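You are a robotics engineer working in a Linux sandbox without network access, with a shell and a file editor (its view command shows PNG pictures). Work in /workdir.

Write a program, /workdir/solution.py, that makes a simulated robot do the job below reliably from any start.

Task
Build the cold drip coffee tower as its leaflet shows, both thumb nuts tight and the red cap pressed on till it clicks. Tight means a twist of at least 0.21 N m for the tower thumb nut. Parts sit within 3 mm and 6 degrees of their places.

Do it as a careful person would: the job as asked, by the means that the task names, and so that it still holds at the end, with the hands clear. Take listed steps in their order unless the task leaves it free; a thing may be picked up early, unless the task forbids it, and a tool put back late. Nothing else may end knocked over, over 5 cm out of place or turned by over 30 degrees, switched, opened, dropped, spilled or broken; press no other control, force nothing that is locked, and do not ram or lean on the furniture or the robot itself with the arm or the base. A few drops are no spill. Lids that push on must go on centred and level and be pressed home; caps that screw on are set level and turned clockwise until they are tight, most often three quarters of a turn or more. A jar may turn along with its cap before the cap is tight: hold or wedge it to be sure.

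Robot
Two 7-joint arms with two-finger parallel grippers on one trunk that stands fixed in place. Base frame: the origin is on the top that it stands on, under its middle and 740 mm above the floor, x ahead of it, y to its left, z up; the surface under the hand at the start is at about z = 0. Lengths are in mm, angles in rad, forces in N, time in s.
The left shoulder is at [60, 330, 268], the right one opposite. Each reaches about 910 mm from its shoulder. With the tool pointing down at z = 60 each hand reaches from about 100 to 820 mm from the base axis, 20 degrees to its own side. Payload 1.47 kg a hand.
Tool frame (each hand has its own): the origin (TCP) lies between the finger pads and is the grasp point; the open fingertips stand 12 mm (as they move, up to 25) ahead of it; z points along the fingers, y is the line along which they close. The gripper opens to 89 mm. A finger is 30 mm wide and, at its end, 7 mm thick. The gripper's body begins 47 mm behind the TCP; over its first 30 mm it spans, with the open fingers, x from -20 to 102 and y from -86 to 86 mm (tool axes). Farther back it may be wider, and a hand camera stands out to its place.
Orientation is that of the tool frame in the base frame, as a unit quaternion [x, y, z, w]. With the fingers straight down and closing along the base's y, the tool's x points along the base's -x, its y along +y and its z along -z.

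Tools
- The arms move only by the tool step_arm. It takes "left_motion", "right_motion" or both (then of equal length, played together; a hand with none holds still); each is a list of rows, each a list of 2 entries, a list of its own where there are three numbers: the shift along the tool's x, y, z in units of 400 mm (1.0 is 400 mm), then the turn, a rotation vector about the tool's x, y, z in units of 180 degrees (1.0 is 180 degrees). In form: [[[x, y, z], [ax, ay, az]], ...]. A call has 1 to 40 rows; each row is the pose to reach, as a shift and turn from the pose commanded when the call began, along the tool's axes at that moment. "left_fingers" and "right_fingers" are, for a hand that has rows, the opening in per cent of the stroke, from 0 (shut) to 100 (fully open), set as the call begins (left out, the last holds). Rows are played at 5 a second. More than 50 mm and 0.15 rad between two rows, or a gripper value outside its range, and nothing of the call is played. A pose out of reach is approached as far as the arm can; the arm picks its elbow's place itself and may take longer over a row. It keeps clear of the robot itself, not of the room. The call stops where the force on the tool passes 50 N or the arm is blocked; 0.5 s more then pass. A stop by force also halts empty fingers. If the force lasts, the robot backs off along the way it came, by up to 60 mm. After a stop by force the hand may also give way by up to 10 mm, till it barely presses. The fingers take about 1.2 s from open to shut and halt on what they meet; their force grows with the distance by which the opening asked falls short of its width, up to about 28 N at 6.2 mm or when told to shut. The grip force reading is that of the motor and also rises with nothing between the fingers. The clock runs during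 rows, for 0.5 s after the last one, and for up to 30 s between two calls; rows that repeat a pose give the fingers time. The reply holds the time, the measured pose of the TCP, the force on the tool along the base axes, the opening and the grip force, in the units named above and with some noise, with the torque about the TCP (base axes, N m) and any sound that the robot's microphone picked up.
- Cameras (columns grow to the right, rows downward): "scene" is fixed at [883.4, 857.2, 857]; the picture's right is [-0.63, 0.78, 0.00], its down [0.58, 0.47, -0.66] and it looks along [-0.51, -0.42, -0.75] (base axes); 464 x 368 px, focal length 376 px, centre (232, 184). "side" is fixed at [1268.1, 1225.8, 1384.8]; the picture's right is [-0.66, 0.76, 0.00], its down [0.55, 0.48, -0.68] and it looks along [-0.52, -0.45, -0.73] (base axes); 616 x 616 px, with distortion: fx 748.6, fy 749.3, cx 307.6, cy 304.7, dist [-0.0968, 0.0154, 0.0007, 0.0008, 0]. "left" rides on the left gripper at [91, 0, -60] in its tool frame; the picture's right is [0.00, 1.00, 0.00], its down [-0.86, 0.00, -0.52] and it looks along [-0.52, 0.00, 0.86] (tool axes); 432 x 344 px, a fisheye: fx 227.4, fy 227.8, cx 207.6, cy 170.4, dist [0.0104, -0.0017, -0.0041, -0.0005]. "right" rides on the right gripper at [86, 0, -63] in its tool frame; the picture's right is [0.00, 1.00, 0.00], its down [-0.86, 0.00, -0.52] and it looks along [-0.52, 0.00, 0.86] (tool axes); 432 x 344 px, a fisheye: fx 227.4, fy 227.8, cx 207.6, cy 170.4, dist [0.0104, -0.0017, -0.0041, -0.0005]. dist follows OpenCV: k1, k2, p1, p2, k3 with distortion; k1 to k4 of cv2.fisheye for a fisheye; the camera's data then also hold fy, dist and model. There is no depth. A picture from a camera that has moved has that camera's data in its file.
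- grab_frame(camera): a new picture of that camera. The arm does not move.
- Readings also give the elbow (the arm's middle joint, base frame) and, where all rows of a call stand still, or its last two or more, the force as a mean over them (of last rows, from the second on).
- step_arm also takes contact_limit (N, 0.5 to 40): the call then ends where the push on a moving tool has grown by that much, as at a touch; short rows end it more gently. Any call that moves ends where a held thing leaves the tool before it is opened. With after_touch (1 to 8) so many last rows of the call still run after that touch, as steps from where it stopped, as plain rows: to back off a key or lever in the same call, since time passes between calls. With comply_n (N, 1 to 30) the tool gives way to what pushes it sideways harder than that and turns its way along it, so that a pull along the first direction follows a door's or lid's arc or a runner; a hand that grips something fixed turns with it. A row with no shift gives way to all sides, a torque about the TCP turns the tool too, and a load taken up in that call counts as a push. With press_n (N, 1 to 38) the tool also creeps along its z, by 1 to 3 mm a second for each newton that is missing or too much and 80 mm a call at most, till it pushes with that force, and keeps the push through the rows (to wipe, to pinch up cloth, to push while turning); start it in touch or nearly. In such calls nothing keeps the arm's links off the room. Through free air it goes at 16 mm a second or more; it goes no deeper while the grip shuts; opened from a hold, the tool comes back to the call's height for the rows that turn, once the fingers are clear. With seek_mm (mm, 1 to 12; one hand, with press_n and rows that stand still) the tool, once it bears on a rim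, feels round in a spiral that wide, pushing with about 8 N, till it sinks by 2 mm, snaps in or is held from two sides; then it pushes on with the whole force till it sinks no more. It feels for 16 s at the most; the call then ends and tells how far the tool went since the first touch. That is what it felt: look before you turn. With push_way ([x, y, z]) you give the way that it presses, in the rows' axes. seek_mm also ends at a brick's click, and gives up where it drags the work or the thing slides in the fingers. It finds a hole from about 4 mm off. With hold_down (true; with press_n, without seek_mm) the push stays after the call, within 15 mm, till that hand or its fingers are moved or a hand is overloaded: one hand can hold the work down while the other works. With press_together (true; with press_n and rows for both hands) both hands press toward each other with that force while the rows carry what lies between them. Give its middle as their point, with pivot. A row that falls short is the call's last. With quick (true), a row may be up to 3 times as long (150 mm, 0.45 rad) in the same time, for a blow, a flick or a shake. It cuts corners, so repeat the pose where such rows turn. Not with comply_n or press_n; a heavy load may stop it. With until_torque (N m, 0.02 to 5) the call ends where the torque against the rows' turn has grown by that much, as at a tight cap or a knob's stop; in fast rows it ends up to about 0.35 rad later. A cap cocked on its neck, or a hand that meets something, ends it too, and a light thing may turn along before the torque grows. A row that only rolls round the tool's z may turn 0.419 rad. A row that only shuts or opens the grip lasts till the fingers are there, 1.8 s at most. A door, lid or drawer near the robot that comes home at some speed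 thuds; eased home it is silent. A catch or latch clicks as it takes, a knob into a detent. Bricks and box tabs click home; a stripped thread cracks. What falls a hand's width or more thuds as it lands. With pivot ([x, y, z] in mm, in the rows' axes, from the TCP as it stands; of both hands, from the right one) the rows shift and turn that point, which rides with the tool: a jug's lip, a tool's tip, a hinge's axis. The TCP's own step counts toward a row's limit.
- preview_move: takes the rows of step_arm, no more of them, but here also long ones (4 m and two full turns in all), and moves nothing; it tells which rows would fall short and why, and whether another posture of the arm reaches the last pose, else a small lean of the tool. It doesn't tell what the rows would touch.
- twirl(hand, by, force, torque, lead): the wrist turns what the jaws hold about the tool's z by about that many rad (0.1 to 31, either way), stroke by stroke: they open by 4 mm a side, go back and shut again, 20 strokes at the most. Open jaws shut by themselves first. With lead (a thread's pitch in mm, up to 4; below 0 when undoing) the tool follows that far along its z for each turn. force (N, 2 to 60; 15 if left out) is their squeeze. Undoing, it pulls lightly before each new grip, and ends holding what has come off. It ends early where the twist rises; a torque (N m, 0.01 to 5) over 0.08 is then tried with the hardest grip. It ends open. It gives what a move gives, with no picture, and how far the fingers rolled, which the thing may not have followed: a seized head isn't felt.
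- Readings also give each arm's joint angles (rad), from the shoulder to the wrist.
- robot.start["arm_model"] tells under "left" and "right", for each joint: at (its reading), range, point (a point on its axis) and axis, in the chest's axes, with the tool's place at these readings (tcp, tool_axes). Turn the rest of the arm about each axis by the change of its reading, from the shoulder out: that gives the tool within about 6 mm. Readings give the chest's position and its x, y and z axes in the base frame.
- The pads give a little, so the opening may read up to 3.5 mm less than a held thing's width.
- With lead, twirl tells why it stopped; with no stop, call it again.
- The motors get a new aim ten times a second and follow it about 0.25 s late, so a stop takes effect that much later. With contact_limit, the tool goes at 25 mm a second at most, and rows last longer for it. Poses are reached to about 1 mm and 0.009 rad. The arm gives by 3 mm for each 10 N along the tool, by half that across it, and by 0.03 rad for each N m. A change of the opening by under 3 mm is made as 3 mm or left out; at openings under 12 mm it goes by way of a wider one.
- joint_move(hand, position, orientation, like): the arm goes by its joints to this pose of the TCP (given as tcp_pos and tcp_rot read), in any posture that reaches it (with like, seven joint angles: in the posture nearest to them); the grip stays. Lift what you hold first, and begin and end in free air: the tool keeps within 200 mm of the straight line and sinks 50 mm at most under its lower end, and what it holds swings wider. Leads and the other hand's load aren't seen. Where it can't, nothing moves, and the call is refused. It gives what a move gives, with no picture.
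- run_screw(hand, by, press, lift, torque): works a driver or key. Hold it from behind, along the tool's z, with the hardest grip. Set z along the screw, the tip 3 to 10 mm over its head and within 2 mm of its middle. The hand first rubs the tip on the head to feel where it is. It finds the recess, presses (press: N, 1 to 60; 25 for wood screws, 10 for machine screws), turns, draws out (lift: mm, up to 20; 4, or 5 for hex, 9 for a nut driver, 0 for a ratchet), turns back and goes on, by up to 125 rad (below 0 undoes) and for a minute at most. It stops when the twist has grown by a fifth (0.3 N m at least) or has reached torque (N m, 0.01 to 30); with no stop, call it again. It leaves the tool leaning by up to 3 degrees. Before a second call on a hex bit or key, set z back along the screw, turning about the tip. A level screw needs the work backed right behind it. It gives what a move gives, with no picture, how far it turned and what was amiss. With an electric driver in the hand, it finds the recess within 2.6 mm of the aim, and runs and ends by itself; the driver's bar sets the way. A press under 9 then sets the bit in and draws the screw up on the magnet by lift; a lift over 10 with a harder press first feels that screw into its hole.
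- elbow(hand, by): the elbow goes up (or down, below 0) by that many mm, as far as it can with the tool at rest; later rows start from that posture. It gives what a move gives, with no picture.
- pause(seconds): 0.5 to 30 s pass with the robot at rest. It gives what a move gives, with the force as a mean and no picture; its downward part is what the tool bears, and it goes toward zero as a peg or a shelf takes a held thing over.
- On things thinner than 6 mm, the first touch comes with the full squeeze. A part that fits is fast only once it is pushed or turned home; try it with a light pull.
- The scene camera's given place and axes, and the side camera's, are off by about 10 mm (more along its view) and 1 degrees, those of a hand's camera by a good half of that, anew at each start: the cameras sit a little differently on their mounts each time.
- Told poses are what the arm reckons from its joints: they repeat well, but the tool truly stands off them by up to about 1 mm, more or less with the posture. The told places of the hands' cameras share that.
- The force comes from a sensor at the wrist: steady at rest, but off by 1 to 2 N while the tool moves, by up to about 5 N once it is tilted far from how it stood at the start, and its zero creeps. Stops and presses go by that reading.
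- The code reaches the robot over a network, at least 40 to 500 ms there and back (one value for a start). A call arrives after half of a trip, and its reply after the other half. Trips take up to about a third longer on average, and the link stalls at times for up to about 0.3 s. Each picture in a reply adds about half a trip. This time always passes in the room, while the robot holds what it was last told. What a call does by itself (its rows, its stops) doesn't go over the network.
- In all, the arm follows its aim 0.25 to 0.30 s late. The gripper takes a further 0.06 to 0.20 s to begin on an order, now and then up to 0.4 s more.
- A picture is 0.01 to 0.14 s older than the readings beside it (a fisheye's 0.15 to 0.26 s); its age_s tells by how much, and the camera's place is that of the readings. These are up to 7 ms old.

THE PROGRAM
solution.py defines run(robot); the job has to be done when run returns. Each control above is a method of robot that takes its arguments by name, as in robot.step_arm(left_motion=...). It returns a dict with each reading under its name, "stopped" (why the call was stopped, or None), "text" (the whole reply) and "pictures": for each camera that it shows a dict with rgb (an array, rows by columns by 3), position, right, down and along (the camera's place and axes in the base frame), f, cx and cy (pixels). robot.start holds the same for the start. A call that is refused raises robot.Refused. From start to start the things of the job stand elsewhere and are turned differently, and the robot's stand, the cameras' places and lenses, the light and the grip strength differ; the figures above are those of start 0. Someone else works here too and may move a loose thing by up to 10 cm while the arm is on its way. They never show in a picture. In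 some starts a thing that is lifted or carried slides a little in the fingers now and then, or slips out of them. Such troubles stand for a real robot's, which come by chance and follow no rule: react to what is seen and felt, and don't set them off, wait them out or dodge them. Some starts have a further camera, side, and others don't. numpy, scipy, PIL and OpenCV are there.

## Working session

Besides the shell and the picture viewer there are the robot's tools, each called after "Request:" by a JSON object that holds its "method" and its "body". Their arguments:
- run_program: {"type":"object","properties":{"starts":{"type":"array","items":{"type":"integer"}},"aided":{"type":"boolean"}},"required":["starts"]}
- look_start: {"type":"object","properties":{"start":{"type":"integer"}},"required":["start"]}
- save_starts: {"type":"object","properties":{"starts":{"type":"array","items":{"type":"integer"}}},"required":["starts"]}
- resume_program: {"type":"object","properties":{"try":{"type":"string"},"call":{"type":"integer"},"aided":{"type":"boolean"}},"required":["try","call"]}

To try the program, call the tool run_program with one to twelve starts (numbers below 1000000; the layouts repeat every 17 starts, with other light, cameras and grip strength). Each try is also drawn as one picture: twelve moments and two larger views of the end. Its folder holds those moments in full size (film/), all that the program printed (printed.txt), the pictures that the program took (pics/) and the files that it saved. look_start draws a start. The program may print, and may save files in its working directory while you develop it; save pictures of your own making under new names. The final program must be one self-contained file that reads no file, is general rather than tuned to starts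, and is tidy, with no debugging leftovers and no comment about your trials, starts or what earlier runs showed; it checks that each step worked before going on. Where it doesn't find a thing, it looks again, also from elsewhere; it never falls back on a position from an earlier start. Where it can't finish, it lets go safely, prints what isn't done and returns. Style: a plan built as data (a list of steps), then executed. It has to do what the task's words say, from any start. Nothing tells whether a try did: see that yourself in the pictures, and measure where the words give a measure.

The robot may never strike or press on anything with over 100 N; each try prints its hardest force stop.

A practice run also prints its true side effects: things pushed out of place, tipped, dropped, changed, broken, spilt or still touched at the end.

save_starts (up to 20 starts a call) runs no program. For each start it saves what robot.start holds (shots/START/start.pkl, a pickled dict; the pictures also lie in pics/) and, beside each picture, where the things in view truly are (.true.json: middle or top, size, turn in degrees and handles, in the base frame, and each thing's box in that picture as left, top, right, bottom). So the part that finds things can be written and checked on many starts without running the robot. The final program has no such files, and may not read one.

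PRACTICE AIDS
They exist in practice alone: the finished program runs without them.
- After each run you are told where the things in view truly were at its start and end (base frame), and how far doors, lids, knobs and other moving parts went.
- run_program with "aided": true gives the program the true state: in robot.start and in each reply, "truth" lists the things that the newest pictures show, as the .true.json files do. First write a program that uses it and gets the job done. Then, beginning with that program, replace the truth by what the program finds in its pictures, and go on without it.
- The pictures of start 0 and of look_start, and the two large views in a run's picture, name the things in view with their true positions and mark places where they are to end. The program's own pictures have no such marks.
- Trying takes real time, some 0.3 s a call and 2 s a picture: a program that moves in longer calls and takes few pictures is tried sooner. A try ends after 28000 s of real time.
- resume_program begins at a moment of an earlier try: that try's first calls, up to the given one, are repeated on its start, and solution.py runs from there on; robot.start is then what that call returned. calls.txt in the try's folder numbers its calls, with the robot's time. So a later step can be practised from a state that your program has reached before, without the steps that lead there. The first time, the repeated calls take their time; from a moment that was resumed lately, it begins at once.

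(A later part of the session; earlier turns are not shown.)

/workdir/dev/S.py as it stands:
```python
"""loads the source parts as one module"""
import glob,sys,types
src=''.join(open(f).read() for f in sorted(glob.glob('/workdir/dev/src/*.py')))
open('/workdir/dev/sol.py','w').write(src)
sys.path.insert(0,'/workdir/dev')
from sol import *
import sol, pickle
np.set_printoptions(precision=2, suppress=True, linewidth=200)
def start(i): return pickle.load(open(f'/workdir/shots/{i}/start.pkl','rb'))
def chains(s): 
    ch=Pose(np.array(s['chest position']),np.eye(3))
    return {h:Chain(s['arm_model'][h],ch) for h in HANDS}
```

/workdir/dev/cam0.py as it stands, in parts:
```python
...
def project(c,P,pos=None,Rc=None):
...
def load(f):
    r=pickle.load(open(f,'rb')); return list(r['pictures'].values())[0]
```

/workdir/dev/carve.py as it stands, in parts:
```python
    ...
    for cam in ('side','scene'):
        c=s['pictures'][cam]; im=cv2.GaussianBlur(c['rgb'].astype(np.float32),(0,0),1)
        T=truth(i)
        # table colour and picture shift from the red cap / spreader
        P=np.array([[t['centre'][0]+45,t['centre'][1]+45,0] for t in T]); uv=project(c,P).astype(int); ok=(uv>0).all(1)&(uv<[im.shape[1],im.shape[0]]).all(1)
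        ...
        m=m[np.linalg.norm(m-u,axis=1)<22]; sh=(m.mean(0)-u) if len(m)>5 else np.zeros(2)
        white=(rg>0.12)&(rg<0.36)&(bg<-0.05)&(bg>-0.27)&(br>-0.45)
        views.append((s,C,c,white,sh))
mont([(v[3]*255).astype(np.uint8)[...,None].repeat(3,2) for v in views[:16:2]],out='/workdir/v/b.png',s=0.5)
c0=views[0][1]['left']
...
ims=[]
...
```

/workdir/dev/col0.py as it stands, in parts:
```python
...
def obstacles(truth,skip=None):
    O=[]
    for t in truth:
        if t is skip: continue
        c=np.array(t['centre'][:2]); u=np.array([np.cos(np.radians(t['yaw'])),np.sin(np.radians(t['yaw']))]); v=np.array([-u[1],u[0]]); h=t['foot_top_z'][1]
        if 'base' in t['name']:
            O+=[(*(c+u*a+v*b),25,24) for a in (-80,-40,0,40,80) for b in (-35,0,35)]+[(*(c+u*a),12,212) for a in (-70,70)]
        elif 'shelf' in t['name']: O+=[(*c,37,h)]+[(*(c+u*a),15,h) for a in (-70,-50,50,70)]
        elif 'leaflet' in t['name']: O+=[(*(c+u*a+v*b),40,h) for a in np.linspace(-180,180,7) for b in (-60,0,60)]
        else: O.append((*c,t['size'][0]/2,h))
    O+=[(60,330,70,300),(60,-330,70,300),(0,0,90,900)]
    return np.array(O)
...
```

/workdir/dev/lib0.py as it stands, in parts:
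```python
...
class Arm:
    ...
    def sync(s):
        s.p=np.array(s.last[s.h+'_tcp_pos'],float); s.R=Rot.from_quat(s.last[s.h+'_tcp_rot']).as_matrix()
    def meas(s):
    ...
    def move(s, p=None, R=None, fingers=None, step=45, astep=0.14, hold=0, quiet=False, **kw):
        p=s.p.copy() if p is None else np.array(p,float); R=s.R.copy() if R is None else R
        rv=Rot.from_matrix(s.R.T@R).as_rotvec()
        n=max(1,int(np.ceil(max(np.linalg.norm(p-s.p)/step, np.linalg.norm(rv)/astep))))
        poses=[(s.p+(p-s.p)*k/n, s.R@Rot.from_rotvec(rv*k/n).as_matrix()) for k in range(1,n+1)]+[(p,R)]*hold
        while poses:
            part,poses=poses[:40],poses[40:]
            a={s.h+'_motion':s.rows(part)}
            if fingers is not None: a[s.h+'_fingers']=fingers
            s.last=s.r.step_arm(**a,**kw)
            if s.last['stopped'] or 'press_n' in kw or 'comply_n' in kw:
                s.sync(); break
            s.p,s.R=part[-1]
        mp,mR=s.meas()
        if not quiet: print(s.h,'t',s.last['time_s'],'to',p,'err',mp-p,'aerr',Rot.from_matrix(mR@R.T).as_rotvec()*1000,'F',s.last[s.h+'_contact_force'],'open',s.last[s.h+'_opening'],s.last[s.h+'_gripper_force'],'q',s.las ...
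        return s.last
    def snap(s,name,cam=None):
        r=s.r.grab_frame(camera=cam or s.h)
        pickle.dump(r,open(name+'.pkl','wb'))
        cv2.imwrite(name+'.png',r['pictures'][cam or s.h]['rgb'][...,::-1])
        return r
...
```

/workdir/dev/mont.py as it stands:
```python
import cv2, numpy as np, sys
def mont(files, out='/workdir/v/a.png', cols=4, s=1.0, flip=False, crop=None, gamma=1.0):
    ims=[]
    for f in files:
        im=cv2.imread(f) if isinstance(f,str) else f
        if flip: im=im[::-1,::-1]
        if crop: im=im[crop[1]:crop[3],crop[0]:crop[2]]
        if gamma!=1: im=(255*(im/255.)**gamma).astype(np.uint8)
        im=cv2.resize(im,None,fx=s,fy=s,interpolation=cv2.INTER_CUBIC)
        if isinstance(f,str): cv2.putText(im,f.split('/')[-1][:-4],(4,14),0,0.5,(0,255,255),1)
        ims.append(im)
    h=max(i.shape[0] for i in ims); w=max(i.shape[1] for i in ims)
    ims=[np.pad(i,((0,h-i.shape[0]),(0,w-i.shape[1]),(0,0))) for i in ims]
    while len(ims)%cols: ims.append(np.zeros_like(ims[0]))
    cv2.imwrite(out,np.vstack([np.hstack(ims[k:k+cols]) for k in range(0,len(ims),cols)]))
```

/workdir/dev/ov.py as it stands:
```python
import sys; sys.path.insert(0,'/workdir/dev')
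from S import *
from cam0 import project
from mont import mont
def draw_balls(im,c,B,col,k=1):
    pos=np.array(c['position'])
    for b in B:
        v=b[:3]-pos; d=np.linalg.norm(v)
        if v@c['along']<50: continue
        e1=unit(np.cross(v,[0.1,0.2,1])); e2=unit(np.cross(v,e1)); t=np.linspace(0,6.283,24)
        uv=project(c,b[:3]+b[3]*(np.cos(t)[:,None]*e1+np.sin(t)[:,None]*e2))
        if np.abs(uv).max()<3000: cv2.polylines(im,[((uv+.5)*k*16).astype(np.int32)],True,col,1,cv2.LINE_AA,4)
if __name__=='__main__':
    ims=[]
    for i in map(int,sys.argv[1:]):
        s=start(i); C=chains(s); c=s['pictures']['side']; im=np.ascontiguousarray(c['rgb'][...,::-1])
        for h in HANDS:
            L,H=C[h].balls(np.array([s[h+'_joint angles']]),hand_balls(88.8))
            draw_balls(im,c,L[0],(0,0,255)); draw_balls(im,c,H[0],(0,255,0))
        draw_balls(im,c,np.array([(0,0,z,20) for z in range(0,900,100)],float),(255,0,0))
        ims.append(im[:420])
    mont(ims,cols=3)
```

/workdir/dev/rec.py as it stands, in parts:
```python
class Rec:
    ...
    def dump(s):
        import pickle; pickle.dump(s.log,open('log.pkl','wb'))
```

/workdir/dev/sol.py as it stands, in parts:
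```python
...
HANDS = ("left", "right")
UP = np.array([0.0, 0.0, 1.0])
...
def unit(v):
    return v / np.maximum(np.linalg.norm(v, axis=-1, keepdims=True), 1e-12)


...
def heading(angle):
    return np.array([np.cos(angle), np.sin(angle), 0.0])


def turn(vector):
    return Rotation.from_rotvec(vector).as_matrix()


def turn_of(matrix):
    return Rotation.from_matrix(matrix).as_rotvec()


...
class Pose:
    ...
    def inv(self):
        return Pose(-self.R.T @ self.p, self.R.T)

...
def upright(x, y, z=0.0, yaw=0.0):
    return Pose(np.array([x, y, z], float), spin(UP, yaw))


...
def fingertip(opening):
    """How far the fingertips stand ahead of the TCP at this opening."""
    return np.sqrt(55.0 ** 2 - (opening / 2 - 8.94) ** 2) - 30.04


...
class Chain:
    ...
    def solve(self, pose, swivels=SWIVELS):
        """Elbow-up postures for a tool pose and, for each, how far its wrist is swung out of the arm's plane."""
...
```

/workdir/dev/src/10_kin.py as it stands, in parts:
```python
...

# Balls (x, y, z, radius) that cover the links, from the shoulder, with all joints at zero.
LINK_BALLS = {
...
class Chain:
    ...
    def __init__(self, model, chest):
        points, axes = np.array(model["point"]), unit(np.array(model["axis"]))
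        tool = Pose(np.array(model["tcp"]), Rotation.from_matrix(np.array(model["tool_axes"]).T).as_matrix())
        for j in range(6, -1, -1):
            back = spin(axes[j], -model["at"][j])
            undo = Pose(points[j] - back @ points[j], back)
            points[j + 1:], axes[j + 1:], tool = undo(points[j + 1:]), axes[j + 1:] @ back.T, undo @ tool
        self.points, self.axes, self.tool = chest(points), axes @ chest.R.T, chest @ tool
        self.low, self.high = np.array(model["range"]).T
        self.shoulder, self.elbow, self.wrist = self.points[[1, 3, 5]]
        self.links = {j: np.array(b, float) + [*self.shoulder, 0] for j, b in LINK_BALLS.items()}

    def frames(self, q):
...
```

View /workdir/v/a.png

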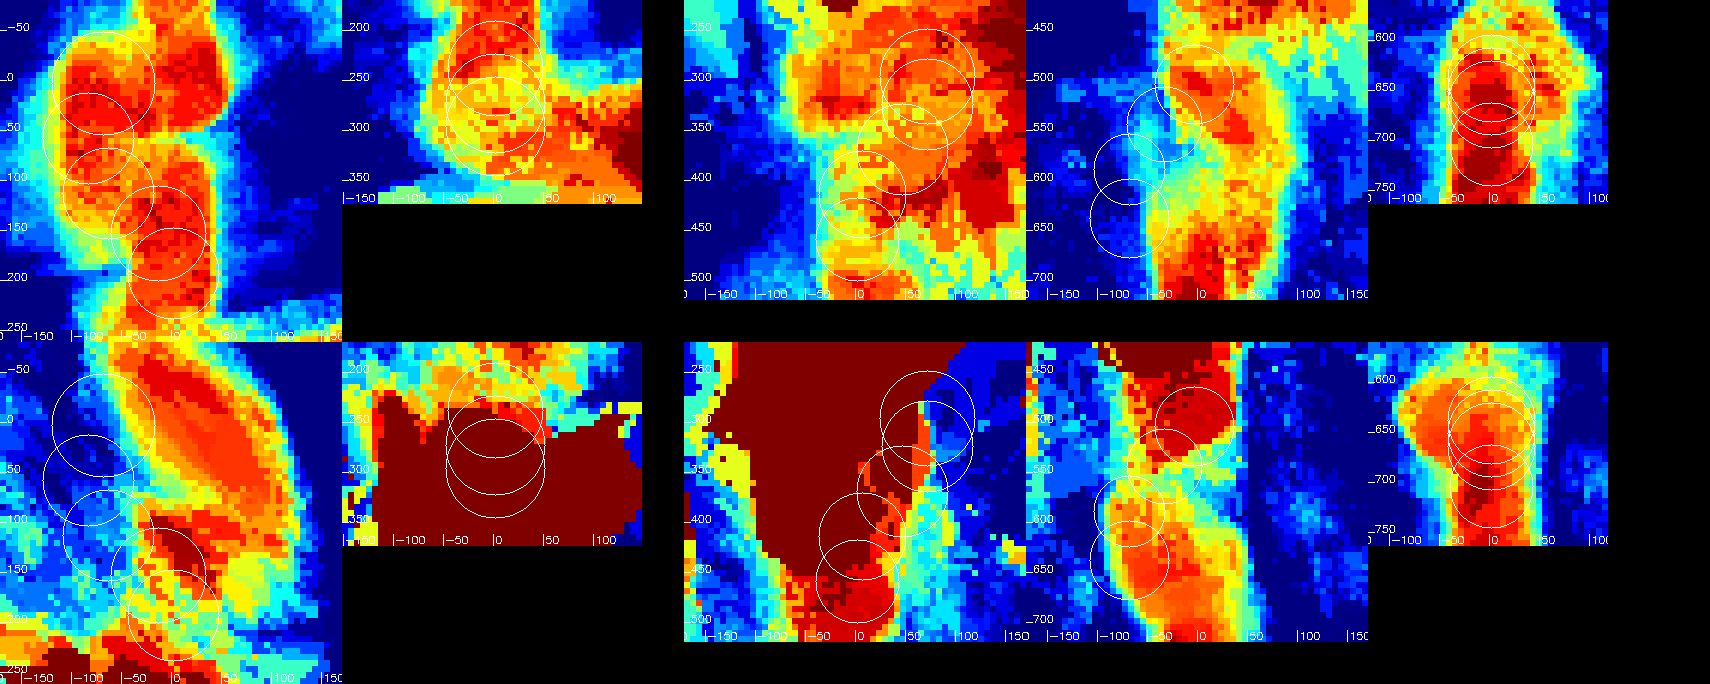

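```bash
cd /workdir; python3 - <<'E'
f='/workdir/dev/src/10_kin.py'; s=open(f).read()
a=s.index("# Balls (x, y, z, radius) that cover the links"); b=s.index("}",a)
s=s[:a]+"""# Balls (x, y, z, radius) that cover the left arm's links, from the shoulder, with all joints at zero.
LINK_BALLS = {
    0: [(0, 0, -55, 50), (0, 8, 0, 54)],
    1: [(0, -72, 0, 54), (0, -82, 55, 48), (0, -72, 112, 52), (0, -12, 125, 56), (0, 0, 190, 48)],
    2: [(8, -5, 235, 50), (30, -15, 270, 52), (52, -22, 293, 52)],
    3: [(52, 55, 293, 50), (17, 60, 330, 48), (-15, 45, 375, 50), (-25, 5, 411, 48), (-25, 0, 456, 42)],
    4: [(-25, 5, 501, 44), (-25, 38, 541, 44), (-25, 60, 586, 38), (-25, 55, 635, 42)],
    5: [(-25, -5, 635, 46), (-62, 0, 640, 46), (-101, 0, 650, 48), (-101, 0, 701, 42)],
"""+s[b:]
s=s.replace("""        self.links = {j: np.array(b, float) + [*self.shoulder, 0] for j, b in LINK_BALLS.items()}
""","""        mirror = [1, np.sign(self.shoulder[1]), 1, 1]
        self.links = {j: np.array(b) * mirror + [*self.shoulder, 0] for j, b in LINK_BALLS.items()}
""")
open(f,'w').write(s)
s=open('dev/carve.py').read()
s=s[:s.index("mont([(v[3]")].replace("white=(rg>0.12)&(rg<0.36)&(bg<-0.05)&(bg>-0.27)&(br>-0.45)","white=(br<-0.75)&(bg>-0.15)")
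s+='''
b=((-200,120),(-120,120),(0,700))
ax=[np.arange(a,z,4.) for a,z in b]; G=np.stack(np.meshgrid(*ax,indexing='ij'),-1); n=np.zeros(G.shape[:3]); k=n.copy()
for s,C,c,white,sh in views:
    uv=np.round(project(c,G)+sh).astype(int)
    ok=(uv>=0).all(-1)&(uv[...,0]<white.shape[1])&(uv[...,1]<white.shape[0]); uv[~ok]=0; n+=ok; k+=ok&white[uv[...,1],uv[...,0]]
f=k/(n+2); ims=[]
for a,(u,v) in ((1,(0,2)),(0,(1,2))):
    m=f.max(a).T; im=cv2.applyColorMap((np.clip(m/0.7,0,1)*255).astype(np.uint8),cv2.COLORMAP_JET); im=cv2.resize(im,None,fx=4,fy=4,interpolation=0)
    for x in range(-200,200,50): cv2.putText(im,'|%d'%x,(x-b[u][0],im.shape[0]-3),0,0.35,(255,255,255)); cv2.line(im,(x-b[u][0],0),(x-b[u][0],700),(90,90,90))
    for z in range(-100,800,50): cv2.putText(im,'_%d'%z,(0,z-b[v][0]),0,0.35,(255,255,255))
    ims.append(im)
mont(ims,cols=2,out='/workdir/v/b.png')
'''
open('dev/carve2.py','w').write(s)
E
python3 dev/carve2.py; python3 dev/ov.py 7 11 15
```

```text
(no output)
```

View /workdir/v/a.png

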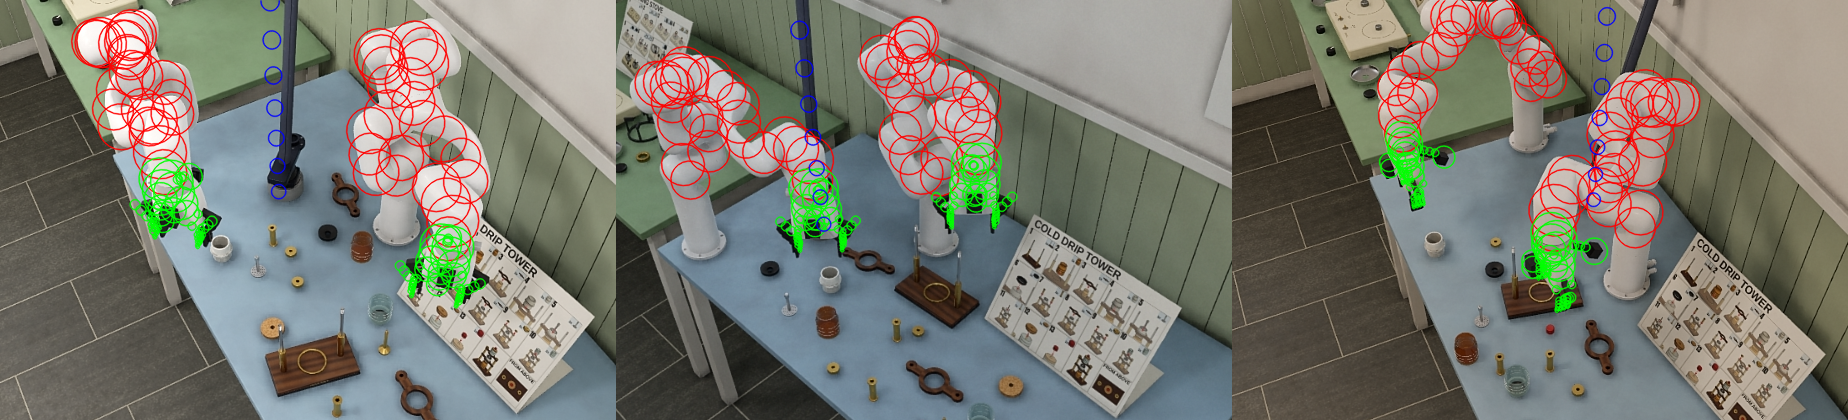

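View /workdir/v/b.png

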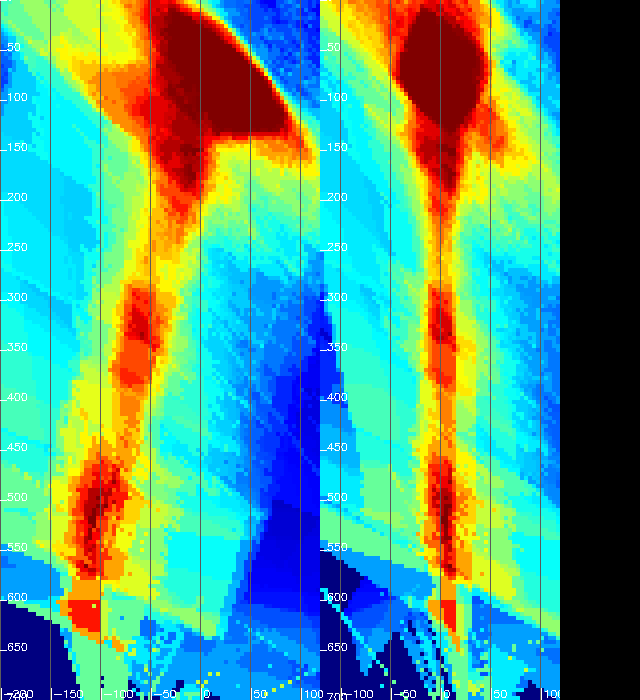

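```bash
cd /workdir; python3 - <<'E'
import sys,glob; sys.path.insert(0,'/workdir/dev')
from mont import mont
import cv2
d='/workdir/runs/005_start14/'
def c(n,x,y,w=128): return cv2.imread(d+n+'.png')[max(0,y-w//2):max(0,y-w//2)+w,x-w//2:x-w//2+w]
mont([c('base_1',110,130),c('base_2',245,110),c('base_low',200,140),c('base_low',368,280),c('sleeve_h',200,215),c('jar_t1',200,140),c('jar_t0',200,50),c('sieve_t1',200,130),c('valve_t1',200,130),c('cup_t1',200,140),c('shelf_h',192,100),c('nut_h',198,240)],cols=4,s=3.8,gamma=0.75)
E
```

```text
(no output)
```

View /workdir/v/a.png

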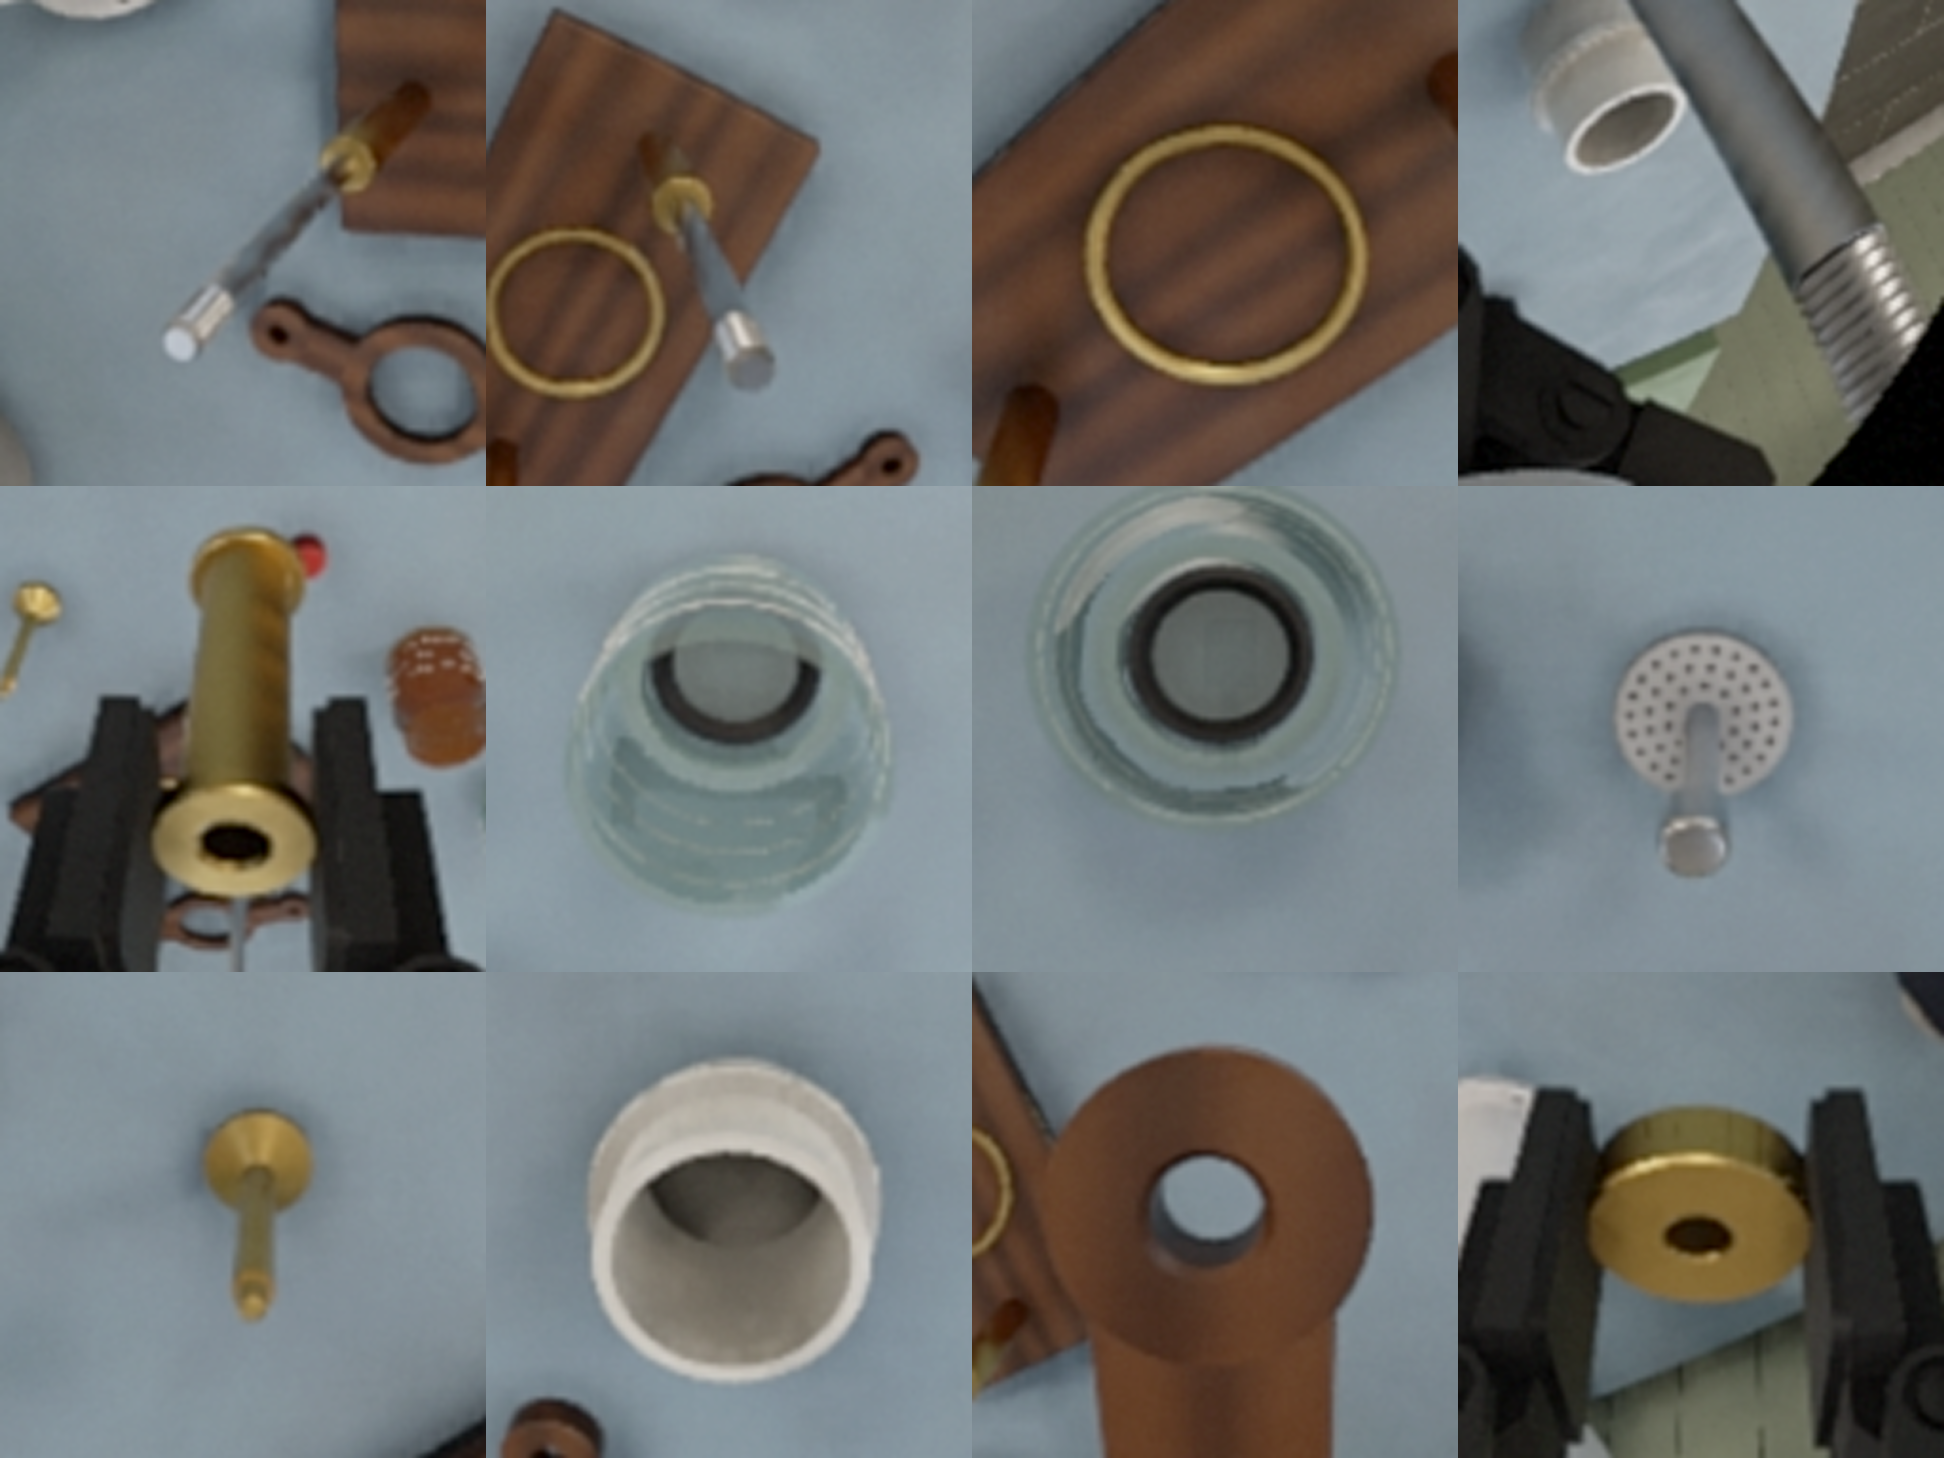

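```bash
cd /workdir; python3 - <<'E'
import sys; sys.path.insert(0,'/workdir/dev')
from S import *
np.set_printoptions(precision=4)
for i in (0,1,2,5,9):
    s=start(i)
    for h in HANDS:
        c=s['pictures'][h]; Rc=np.stack([c['right'],c['down'],c['along']],1); R=np.array(s['chest axes']).T@np.array(s['arm_model'][h]['tool_axes']).T
        print(i,h,R.T@(c['position']-np.array(s[h+'_tcp_pos'])),(R.T@Rc).T.ravel(),c['f'],c['cx'],c['cy'])
E
cat > dev/src/20_shapes.py <<'E'
# ---------------------------------------------------------------- the parts' shapes

POST = 70.0


@dataclass
class Shape:
    """Solids that hide things and the edges that show in a picture, in a part's own axes."""
    tubes: list = field(default_factory=list)     # x, bottom, top, bore radius, outer radius
    boxes: list = field(default_factory=list)     # low corner, high corner
    rims: list = field(default_factory=list)      # x, height, radius, +1 outer or -1 inner, +1 top or -1 bottom
    flanks: list = field(default_factory=list)    # x, bottom, top, bottom radius, top radius
    lines: list = field(default_factory=list)     # from, to, outward normal, +1 top or -1 bottom

    def __add__(self, other):
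        return Shape(*(a + b for a, b in zip(vars(self).values(), vars(other).values())))


def lathe(*steps, x=0.0):
    """A turned part from its steps, lowest first: bottom, top, bottom radius, top radius, bore radius."""
    shape = Shape()
    for k, (z0, z1, r0, r1, bore) in enumerate(steps):
        below, above = steps[k - 1] if k else None, steps[k + 1] if k + 1 < len(steps) else None
        cuts = np.linspace(0, 1, 2 if r0 == r1 else 5)
        for a, b in zip(cuts, cuts[1:]):
            shape.tubes.append((x, z0 + a * (z1 - z0), z0 + b * (z1 - z0), bore, min(r0 + s * (r1 - r0) for s in (a, b))))
        shape.flanks.append((x, z0, z1, r0, r1))
        if below is None or below[3] < r0:
            shape.rims.append((x, z0, r0, 1, -1))
        if above is None or above[2] < r1 or (r0 == r1 and above[3] < r1):
            shape.rims.append((x, z1, r1, 1, 1))
        if bore and (above is None or above[4] > bore):
            shape.rims.append((x, z1, bore, -1, 1))
    return shape


def slab(x0, x1, half, z0, z1, ends=True):
    shape = Shape(boxes=[((x0, -half, z0), (x1, half, z1))])
    for z, face in ((z0, -1), (z1, 1)):
        shape.lines += [((x0, s * half, z), (x1, s * half, z), (0, s, 0), face) for s in (-1, 1)]
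        if ends:
            shape.lines += [((x, -half, z), (x, half, z), (s, 0, 0), face) for x, s in ((x0, -1), (x1, 1))]
    return shape


def post(x):
    return lathe((20, 100, 8, 8, 0), (100, 212, 4.2, 4.2, 0), x=x)


def shelf_arm(side):
    x0, x1 = sorted((side * 34, side * 59))
    return lathe((0, 12, 14, 14, 5), x=side * POST) + slab(x0, x1, 11, 0, 12, ends=False)


SHAPES = {
    "base": slab(-100, 100, 55, 0, 20) + lathe((20, 23, 35, 35, 30.5)) + post(-POST) + post(POST),
    "shelf": lathe((0, 12, 37, 37, 26.5)) + shelf_arm(-1) + shelf_arm(1),
    "carafe": lathe((0, 44, 29, 29, 0), (44, 55, 29, 22.5, 0), (55, 61, 22.5, 22.5, 0), (61, 66, 24.5, 24.5, 21)),
    "cup": lathe((0, 6, 25, 25, 0), (6, 23, 25, 25, 22), (23, 27, 29, 29, 22), (27, 54, 25, 25, 22)),
    "sieve": lathe((0, 4, 20, 20, 0), (4, 48, 4, 4, 0), (48, 64, 6, 6, 0)),
    "spreader": lathe((0, 6, 20.5, 20.5, 9), (6, 15, 26, 26, 25)),
    "sleeve": lathe((0, 3, 11, 11, 5), (3, 63, 8.5, 8.5, 5), (63, 66, 11, 11, 5)),
    "nut": lathe((0, 5, 8, 8, 4), (5, 15, 15, 15, 4)),
    "jar": lathe((0, 3, 23, 23, 0), (3, 9, 23, 23, 15), (9, 16, 23, 23, 20), (16, 68, 29, 29, 26)),
    "valve": lathe((0, 7, 14, 14, 0), (7, 17, 14, 4, 0), (17, 80, 4, 4, 0), (80, 88, 2.5, 2.5, 0)),
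    "lid": lathe((0, 7, 24.5, 24.5, 5), (7, 16, 29, 29, 5)),
    "cap": lathe((0, 16, 11, 11, 0)),
}


def hand_shape(opening):
    """What of the hand stands in its camera's way, a little enlarged."""
    tip, half = fingertip(opening), opening / 2
    boxes = [((-40, -60, -120), (33, 60, -45))]
    for side in (-1, 1):
        for inner, outer, z0, z1, x in ((-0.5, 9, tip - 12, tip + 1.5, 17), (-0.5, 15, tip - 42, tip - 10, 17.5),
                                        (1, 30, tip - 60, tip - 34, 17), (10, 56, -75, tip - 44, 12)):
            y0, y1 = sorted((side * (half + inner), side * (half + outer)))
            boxes.append(((-x, y0, z0), (x, y1, z1)))
    return Shape(boxes=boxes)


def blocked(shape, points, eye):
    """Which of the points (in the shape's axes) the shape hides from the eye."""
    ray = unit(eye - points)
    ray = np.where(np.abs(ray) < 1e-6, 1e-6, ray)
    reach = np.linalg.norm(eye - points, axis=1)[:, None]
    hidden = np.zeros(len(points), bool)
    if shape.tubes:
        x, z0, z1, bore, outer = np.array(shape.tubes).T
        ends = [(z - points[:, 2:]) / ray[:, 2:] for z in (z0 + 0.15, z1 - 0.15)]
        t0, t1 = np.maximum(np.minimum(*ends), 0), np.minimum(np.maximum(*ends), reach)
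        px, py, dx, dy = points[:, :1] - x, points[:, 1:2], ray[:, :1], ray[:, 1:2]
        nearest = np.clip(-(px * dx + py * dy) / (dx ** 2 + dy ** 2), t0, t1)
        near, a, b = (np.hypot(px + t * dx, py + t * dy) for t in (nearest, t0, t1))
        hidden |= ((t0 < t1) & (near < outer - 0.15) & (np.maximum(a, b) > bore + 0.15 * (bore > 0))).any(1)
    for low, high in shape.boxes:
        ends = [(corner - points) / ray for corner in (np.add(low, 0.15), np.subtract(high, 0.15))]
        hidden |= np.maximum(np.minimum(*ends).max(1), 0) < np.minimum(np.maximum(*ends).min(1), reach[:, 0])
    return hidden


def edge_points(shape, eye, spacing):
    """Points on a shape's edges: place, direction, edge number, and whether the shape's outline runs there."""
    found = []

    def add(points, along, outline):
        found.append((points, np.broadcast_to(along, points.shape), np.full(len(points), len(found)),
                      np.broadcast_to(outline, len(points))))

    def stretch(a, b):
        count = max(1, int(np.linalg.norm(b - a) / spacing))
        return a + (np.arange(count)[:, None] + 0.5) / count * (b - a), unit(b - a)

    for x, z, radius, outer, face in shape.rims:
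        angles = np.linspace(0, 2 * np.pi, max(12, int(2 * np.pi * radius / spacing)), endpoint=False)
        radial = np.stack([np.cos(angles), np.sin(angles), 0 * angles], 1)
        points = [x, 0, z] + radius * radial
        add(points, np.cross(UP, radial), (outer * (radial * (eye - points)).sum(1) > 0) != (face * (eye[2] - z) > 0))
    for x, z0, z1, r0, r1 in shape.flanks:
        off = eye - [x, 0, z0]
        cosine = (r0 + (r1 - r0) / (z1 - z0) * off[2]) / max(np.hypot(*off[:2]), 1e-6)
        for side in (-1, 1):
            radial = heading(np.arctan2(off[1], off[0]) + side * np.arccos(np.clip(cosine, -1, 1)))
            points, along = stretch([x, 0, z0] + r0 * radial, [x, 0, z1] + r1 * radial)
            add(points if abs(cosine) < 0.95 else points[:0], along, True)
    for a, b, normal, face in shape.lines:
        points, along = stretch(np.array(a, float), np.array(b, float))
        add(points, along, (np.dot(normal, eye - a) > 0) != (face * (eye[2] - a[2]) > 0))
    points, along, number, outline = (np.concatenate(column) for column in zip(*found))
    keep = np.ones(len(points), bool)
    for low, high in shape.boxes:
        keep &= ~((points > np.add(low, [0.3, 0.3, -0.1])) & (points < np.subtract(high, [0.3, 0.3, -0.1]))).all(1) \
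            | (points[:, 2] > high[2] + 0.1)
    return points[keep], along[keep], number[keep], outline[keep]


E
cat > dev/src/30_see.py <<'E'
# ---------------------------------------------------------------- pictures and edge fitting

@dataclass(eq=False)
class Thing:
    kind: str
    pose: Pose

    @property
    def shape(self):
        return SHAPES[self.kind]


class View:
    """A picture, its camera, and the hand that the camera rides on (if any)."""

    def __init__(self, picture, hand=None, tool=None, opening=None, mount=None):
        self.hand, self.tool, self.opening = hand, tool, opening
        self.lens = {key: value for key, value in picture.items() if key != "rgb"}
        axes = np.stack([picture[key] for key in ("right", "down", "along")], 1)
        self.told = Pose(np.array(picture["position"], float), Rotation.from_matrix(axes).as_matrix())
        self.mount = mount or [Pose(np.zeros(3))]
        self.rgb = np.asarray(picture["rgb"], np.float32)
        self.size = np.array(self.rgb.shape[1::-1])
        mix = np.array([[0.33, 1.1, 0.7], [0.45, -1.1, 0.7], [0.22, 0.0, -1.4]], np.float32)
        self.tones = cv2.GaussianBlur(self.rgb @ mix / np.percentile(self.rgb, 70), (0, 0), 0.6)

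    @property
    def camera(self):
        return self.told @ self.mount[0]

    def project(self, points, camera=None):
        x, y, z = np.moveaxis((camera or self.camera).inv()(points), -1, 0)
        lens, k = self.lens, self.lens.get("dist", np.zeros(5))
        if lens.get("model") == "fisheye":
            r = np.hypot(x, y) + 1e-9
            theta = np.arctan2(r, z)
            scale = theta * np.polyval([*k[3::-1], 1], theta ** 2) / r
            u, v = x * scale, y * scale
            wild = theta > 1.06
        else:
            x, y = x / np.maximum(z, 1), y / np.maximum(z, 1)
            r2 = x ** 2 + y ** 2
            scale = np.polyval([k[4], k[1], k[0], 1], r2)
            u = x * scale + 2 * k[2] * x * y + k[3] * (r2 + 2 * x ** 2)
            v = y * scale + 2 * k[3] * x * y + k[2] * (r2 + 2 * y ** 2)
            wild = r2 > 2.5
        return np.stack([lens["f"] * u + lens["cx"] + 1e4 * wild, lens.get("fy", lens["f"]) * v + lens["cy"]], -1)

    def inside(self, pixels, border=2):
        return ((pixels >= border) & (pixels <= self.size - 1 - border)).all(-1)

    def hidden(self, points, things):
        eye = self.camera.p
        solids = [(thing.shape, thing.pose) for thing in things]
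        if self.tool:
            solids.append((hand_shape(self.opening), self.tool))
        hidden = np.zeros(len(points), bool)
        for shape, pose in solids:
            back = pose.inv()
            hidden |= blocked(shape, back(points), back(eye))
        return hidden


def sample(image, pixels, smooth=cv2.INTER_LINEAR):
    flat = pixels.reshape(-1, 2).astype(np.float32)
    padded = np.resize(flat, (len(flat) // 1024 + 1, 1024, 2))
    values = cv2.remap(image, padded, None, smooth, borderMode=cv2.BORDER_REPLICATE)
    return values.reshape(-1, *image.shape[2:])[:len(flat)].reshape(*pixels.shape[:-1], *image.shape[2:])


@dataclass
class Edges:
    """The visible edge points of one thing in one view, and where the picture shows them."""
    view: View
    thing: Thing
    points: np.ndarray
    normals: np.ndarray
    numbers: np.ndarray
    outline: np.ndarray
    found: np.ndarray = None
    weights: np.ndarray = None

    def pixels(self, pose=None, camera=None):
        return self.view.project((pose or self.thing.pose)(self.points), camera)

    def contrast(self, pixels):
        step = sample(self.view.tones, pixels + 0.7 * self.normals) - sample(self.view.tones, pixels - 0.7 * self.normals)
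        return np.linalg.norm(step, axis=-1)

    def search(self, span):
        """Finds, across each edge point, the nearest clear step in the picture."""
        pixels, offsets = self.pixels(), np.arange(-span - 0.5, span + 0.6, 0.5)
        steps = self.contrast(pixels + offsets[:, None, None] * self.normals)
        before, middle, after = steps[:-2], steps[1:-1], steps[2:]
        merit = middle * ((middle > before) & (middle >= after)) / (1 + (offsets[1:-1, None] / (0.6 * span)) ** 2)
        best, each = merit.argmax(0), np.arange(len(pixels))
        before, middle, after = before[best, each], middle[best, each], after[best, each]
        offset = offsets[1:-1][best] + 0.25 * (after - before) / np.maximum(2 * middle - before - after, 1e-6)
        self.found = pixels + np.clip(offset, -span, span)[:, None] * self.normals
        self.weights = (merit[best, each] > 0) * middle ** 2 / (middle ** 2 + 0.08 ** 2) * np.where(self.outline, 1, 0.5)
        return self

    def misses(self, pose=None, camera=None):
        return ((self.pixels(pose, camera) - self.found) * self.normals).sum(1)


def edges_of(view, thing, others=(), every=2.0):
    eye = thing.pose.inv()(view.camera.p)
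    points, along, numbers, outline = edge_points(thing.shape, eye, every * np.linalg.norm(eye) / view.lens["f"])
    placed = thing.pose(points)
    pixels = view.project(placed)
    run = view.project(thing.pose(points + 0.5 * along)) - pixels
    keep = view.inside(pixels, 4)
    keep[keep] = ~view.hidden(placed[keep], [thing, *(other for other in others if other is not thing)])
    return Edges(view, thing, points[keep], unit(run[keep, ::-1] * [1, -1]), numbers[keep], outline[keep])


def nudged(pose, step):
    """A pose shifted along, and turned about, its own axes."""
    return pose @ Pose(np.asarray(step[:3], float), turn(step[3:]))


PROBES = np.diag([0.05, 0.05, 0.05, 5e-4, 5e-4, 5e-4])
ON_TABLE = np.array([30, 30, 0, 0, 0, 0.3])


def adjust(edges, spreads, homes, cut):
    """One robust least-squares step. spreads: how far each thing's or mount's pose may stray from its home."""
    slots = {key: slice(6 * k, 6 * k + 6) for k, key in enumerate(spreads)}
    poses = {key: key.pose for key in spreads}
    prior = 1 / np.maximum(np.concatenate(list(spreads.values())), 1e-6) ** 2
    strays = [homes[key].inv() @ poses[key] for key in spreads]
    normal, pull = np.diag(prior), prior * np.concatenate([np.r_[s.p, turn_of(s.R)] for s in strays])
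    for e in edges:
        miss = e.misses()
        weight = e.weights * np.maximum(1 - (miss / cut) ** 2, 0) ** 2 / 1.5 ** 2
        jacobian = np.zeros((len(miss), len(prior)))
        for k, probe in enumerate(PROBES):
            if e.thing in slots and spreads[e.thing][k]:
                jacobian[:, slots[e.thing].start + k] = (e.misses(nudged(e.thing.pose, probe)) - miss) / probe[k]
            if e.view.mount in slots:
                jacobian[:, slots[e.view.mount].start + k] = (e.misses(None, nudged(e.view.camera, probe)) - miss) / probe[k]
        normal += jacobian.T @ (weight[:, None] * jacobian)
        pull += jacobian.T @ (weight * miss)
    step = -np.linalg.solve(normal, pull)
    for key, slot in slots.items():
        key.pose = nudged(poses[key], step[slot])
    return normal


def fit(pairs, spreads, others=(), spans=(4, 2.5, 1.5, 1.5), homes=None):
    """Moves things (and camera mounts) until their edges lie on those of the pictures; pairs are (view, thing)."""
    homes = {key: key.pose for key in spreads} | (homes or {})
    for span in spans:
        edges = [e.search(span) for e in (edges_of(view, thing, others) for view, thing in pairs) if len(e.points) > 5]
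        for cut in (1.5 * span, span, 0.8 * span):
            adjust(edges, spreads, homes, cut)
    return edges


E
python3 - <<'E'
f='/workdir/dev/src/30_see.py'; s=open(f).read()
s=s.replace('''class View:''','''@dataclass(eq=False)
class Mount:
    """How a camera truly sits, seen from where it is told to be."""
    pose: Pose = field(default_factory=lambda: Pose(np.zeros(3)))


class View:''',1).replace("mount or [Pose(np.zeros(3))]","mount or Mount()").replace("self.mount[0]","self.mount.pose")
open(f,'w').write(s)
E
cat > dev/viz.py <<'E'
from S import *
from mont import mont
def show(edges,k=4,pad=10,box=None,gamma=0.75,label=''):
    if not isinstance(edges,list): edges=[edges]
    v=edges[0].view; P=np.vstack([e.pixels() for e in edges])
    lo=np.maximum(P.min(0)-pad,0).astype(int); hi=np.minimum(P.max(0)+pad,v.size).astype(int)
    if box: k=min(box/(hi-lo))
    im=(255*(v.rgb[lo[1]:hi[1],lo[0]:hi[0],::-1]/255)**gamma).astype(np.uint8); im=cv2.resize(im,None,fx=k,fy=k,interpolation=cv2.INTER_CUBIC)
    for e in edges:
        for p,o in zip(e.pixels(),e.outline): cv2.circle(im,tuple((((p-lo+.5)*k-.5)*16).astype(int)),16,(0,255,0) if o else (255,0,255),-1,cv2.LINE_AA,4)
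    cv2.putText(im,label,(3,14),0,0.5,(0,255,255))
    return im
def truth_things(T):
    return [Thing(t['name'].split()[-1],upright(*t['centre'][:2],t['foot_top_z'][0],np.radians(t['yaw']))) for t in T if 'leaflet' not in t['name']]
def log_views(path):
    log=pickle.load(open(path,'rb')); out=[]; last=None; M={h:Mount() for h in HANDS}
    for k,(n,kw,r) in enumerate(log):
        if 'left_tcp_pos' in r: last=r
        if n=='grab_frame' and kw['camera'] in HANDS:
            h=kw['camera']; tool=Pose(np.array(last[h+'_tcp_pos']),Rotation.from_quat(last[h+'_tcp_rot']).as_matrix())
            v=View(r['pictures'][h],h,tool,last[h+'_opening'],M[h]); v.truth=r.get('truth'); v.k=k; v.reading=last; out.append(v)
    return out,M,log
E
cat > dev/cal14.py <<'E'
import sys,time; sys.path.insert(0,'/workdir/dev')
from viz import *
V,M,log=log_views('/workdir/runs/005_start14/log.pkl')
T=truth_things(log[0][2]['truth'])
VL=[v for v in V if v.hand=='left']
use=VL[:9]
good=[t for t in T if t.kind in('shelf','nut','lid','cap','spreader','sleeve')]
pairs=[(v,t) for v in use for t in good]
sp={t:np.array([1,1,0,0,0,0.02*(t.kind=='shelf')]) for t in good}; sp[M['left']]=np.array([5,5,5,.01,.01,.01])
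t0=time.time(); E=fit(pairs,sp,T,spans=(8,6,4,2.5,1.5,1.5)); print(time.time()-t0,M['left'].pose.p,np.degrees(turn_of(M['left'].pose.R)))
print([round(float(np.median(np.abs(e.misses()))),2) for e in E])
b=T[0]
mont([show(edges_of(v,b,T),box=640) for v in VL[:6]],cols=3)
pickle.dump((M['left'].pose.p,M['left'].pose.R),open('/workdir/dev/m14.pkl','wb'))
E
python3 dev/cal14.py
```

```text
0 left [ 91.246    0.4456 -59.8822] [-0.0005  1.      0.0009 -0.8562 -0.     -0.5168 -0.5168 -0.001   0.8562] 227.4 207.6 170.4
0 right [ 86.0548   1.285  -63.7228] [-0.0005  1.      0.0006 -0.856  -0.0002 -0.517  -0.517  -0.0007  0.856 ] 227.4 207.6 170.4
1 left [ 85.7808  -0.3343 -62.7632] [ 0.0002  1.      0.0003 -0.8558  0.0002 -0.5173 -0.5173 -0.0001  0.8559] 227.4 207.6 170.4
1 right [ 86.4064  -0.7128 -63.8912] [-0.      1.      0.0002 -0.8559  0.0001 -0.5171 -0.5171 -0.0001  0.8559] 227.4 207.6 170.4
2 left [ 86.4135  -0.2976 -62.9445] [ 0.0006  1.      0.0004 -0.8558  0.0006 -0.5173 -0.5173 -0.      0.8558] 227.4 207.6 170.4
2 right [ 87.1334   0.582  -64.4267] [ 0.0005  1.     -0.0001 -0.8559  0.0004 -0.5173 -0.5173  0.0004  0.8559] 227.4 207.6 170.4
5 left [ 86.3891  -0.5351 -62.8796] [ 0.0016  1.     -0.0032 -0.8558 -0.0002 -0.5172 -0.5172  0.0036  0.8558] 227.4 207.6 170.4
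5 right [ 86.8942  -0.5236 -63.9085] [ 0.0017  1.     -0.0033 -0.856  -0.0002 -0.5171 -0.5171  0.0037  0.856 ] 227.4 207.6 170.4
9 left [ 86.3938  -0.0544 -62.7086] [-0.      1.     -0.0005 -0.8563 -0.0003 -0.5166 -0.5166  0.0004  0.8563] 227.4 207.6 170.4
9 right [ 86.7289   0.6438 -63.8359] [-0.0003  1.     -0.0004 -0.8562 -0.0006 -0.5166 -0.5166  0.0001  0.8562] 227.4 207.6 170.4
3.3535726070404053 [ 5.72 -1.8  -1.74] [-0.3   0.08  0.02]
[0.25, 0.29, 0.43, 0.45, 0.28, 0.23, 0.29, 0.19, 0.57, 0.39, 0.24, 0.27, 0.27, 0.59, 0.39, 0.28, 0.32, 0.37, 0.31, 1.23, 0.47, 0.46, 0.31, 0.32, 0.3, 0.27, 0.59, 0.31, 0.39, 0.53, 0.31, 0.3, 0.3, 0.29, 0.36, 0.22, 0.38, 0.26, 0.35, 0.33, 0.41, 0.68, 0.35, 0.3, 0.48, 0.49, 0.36, 1.45, 0.38, 0.37, 0.34, 0.57]
```

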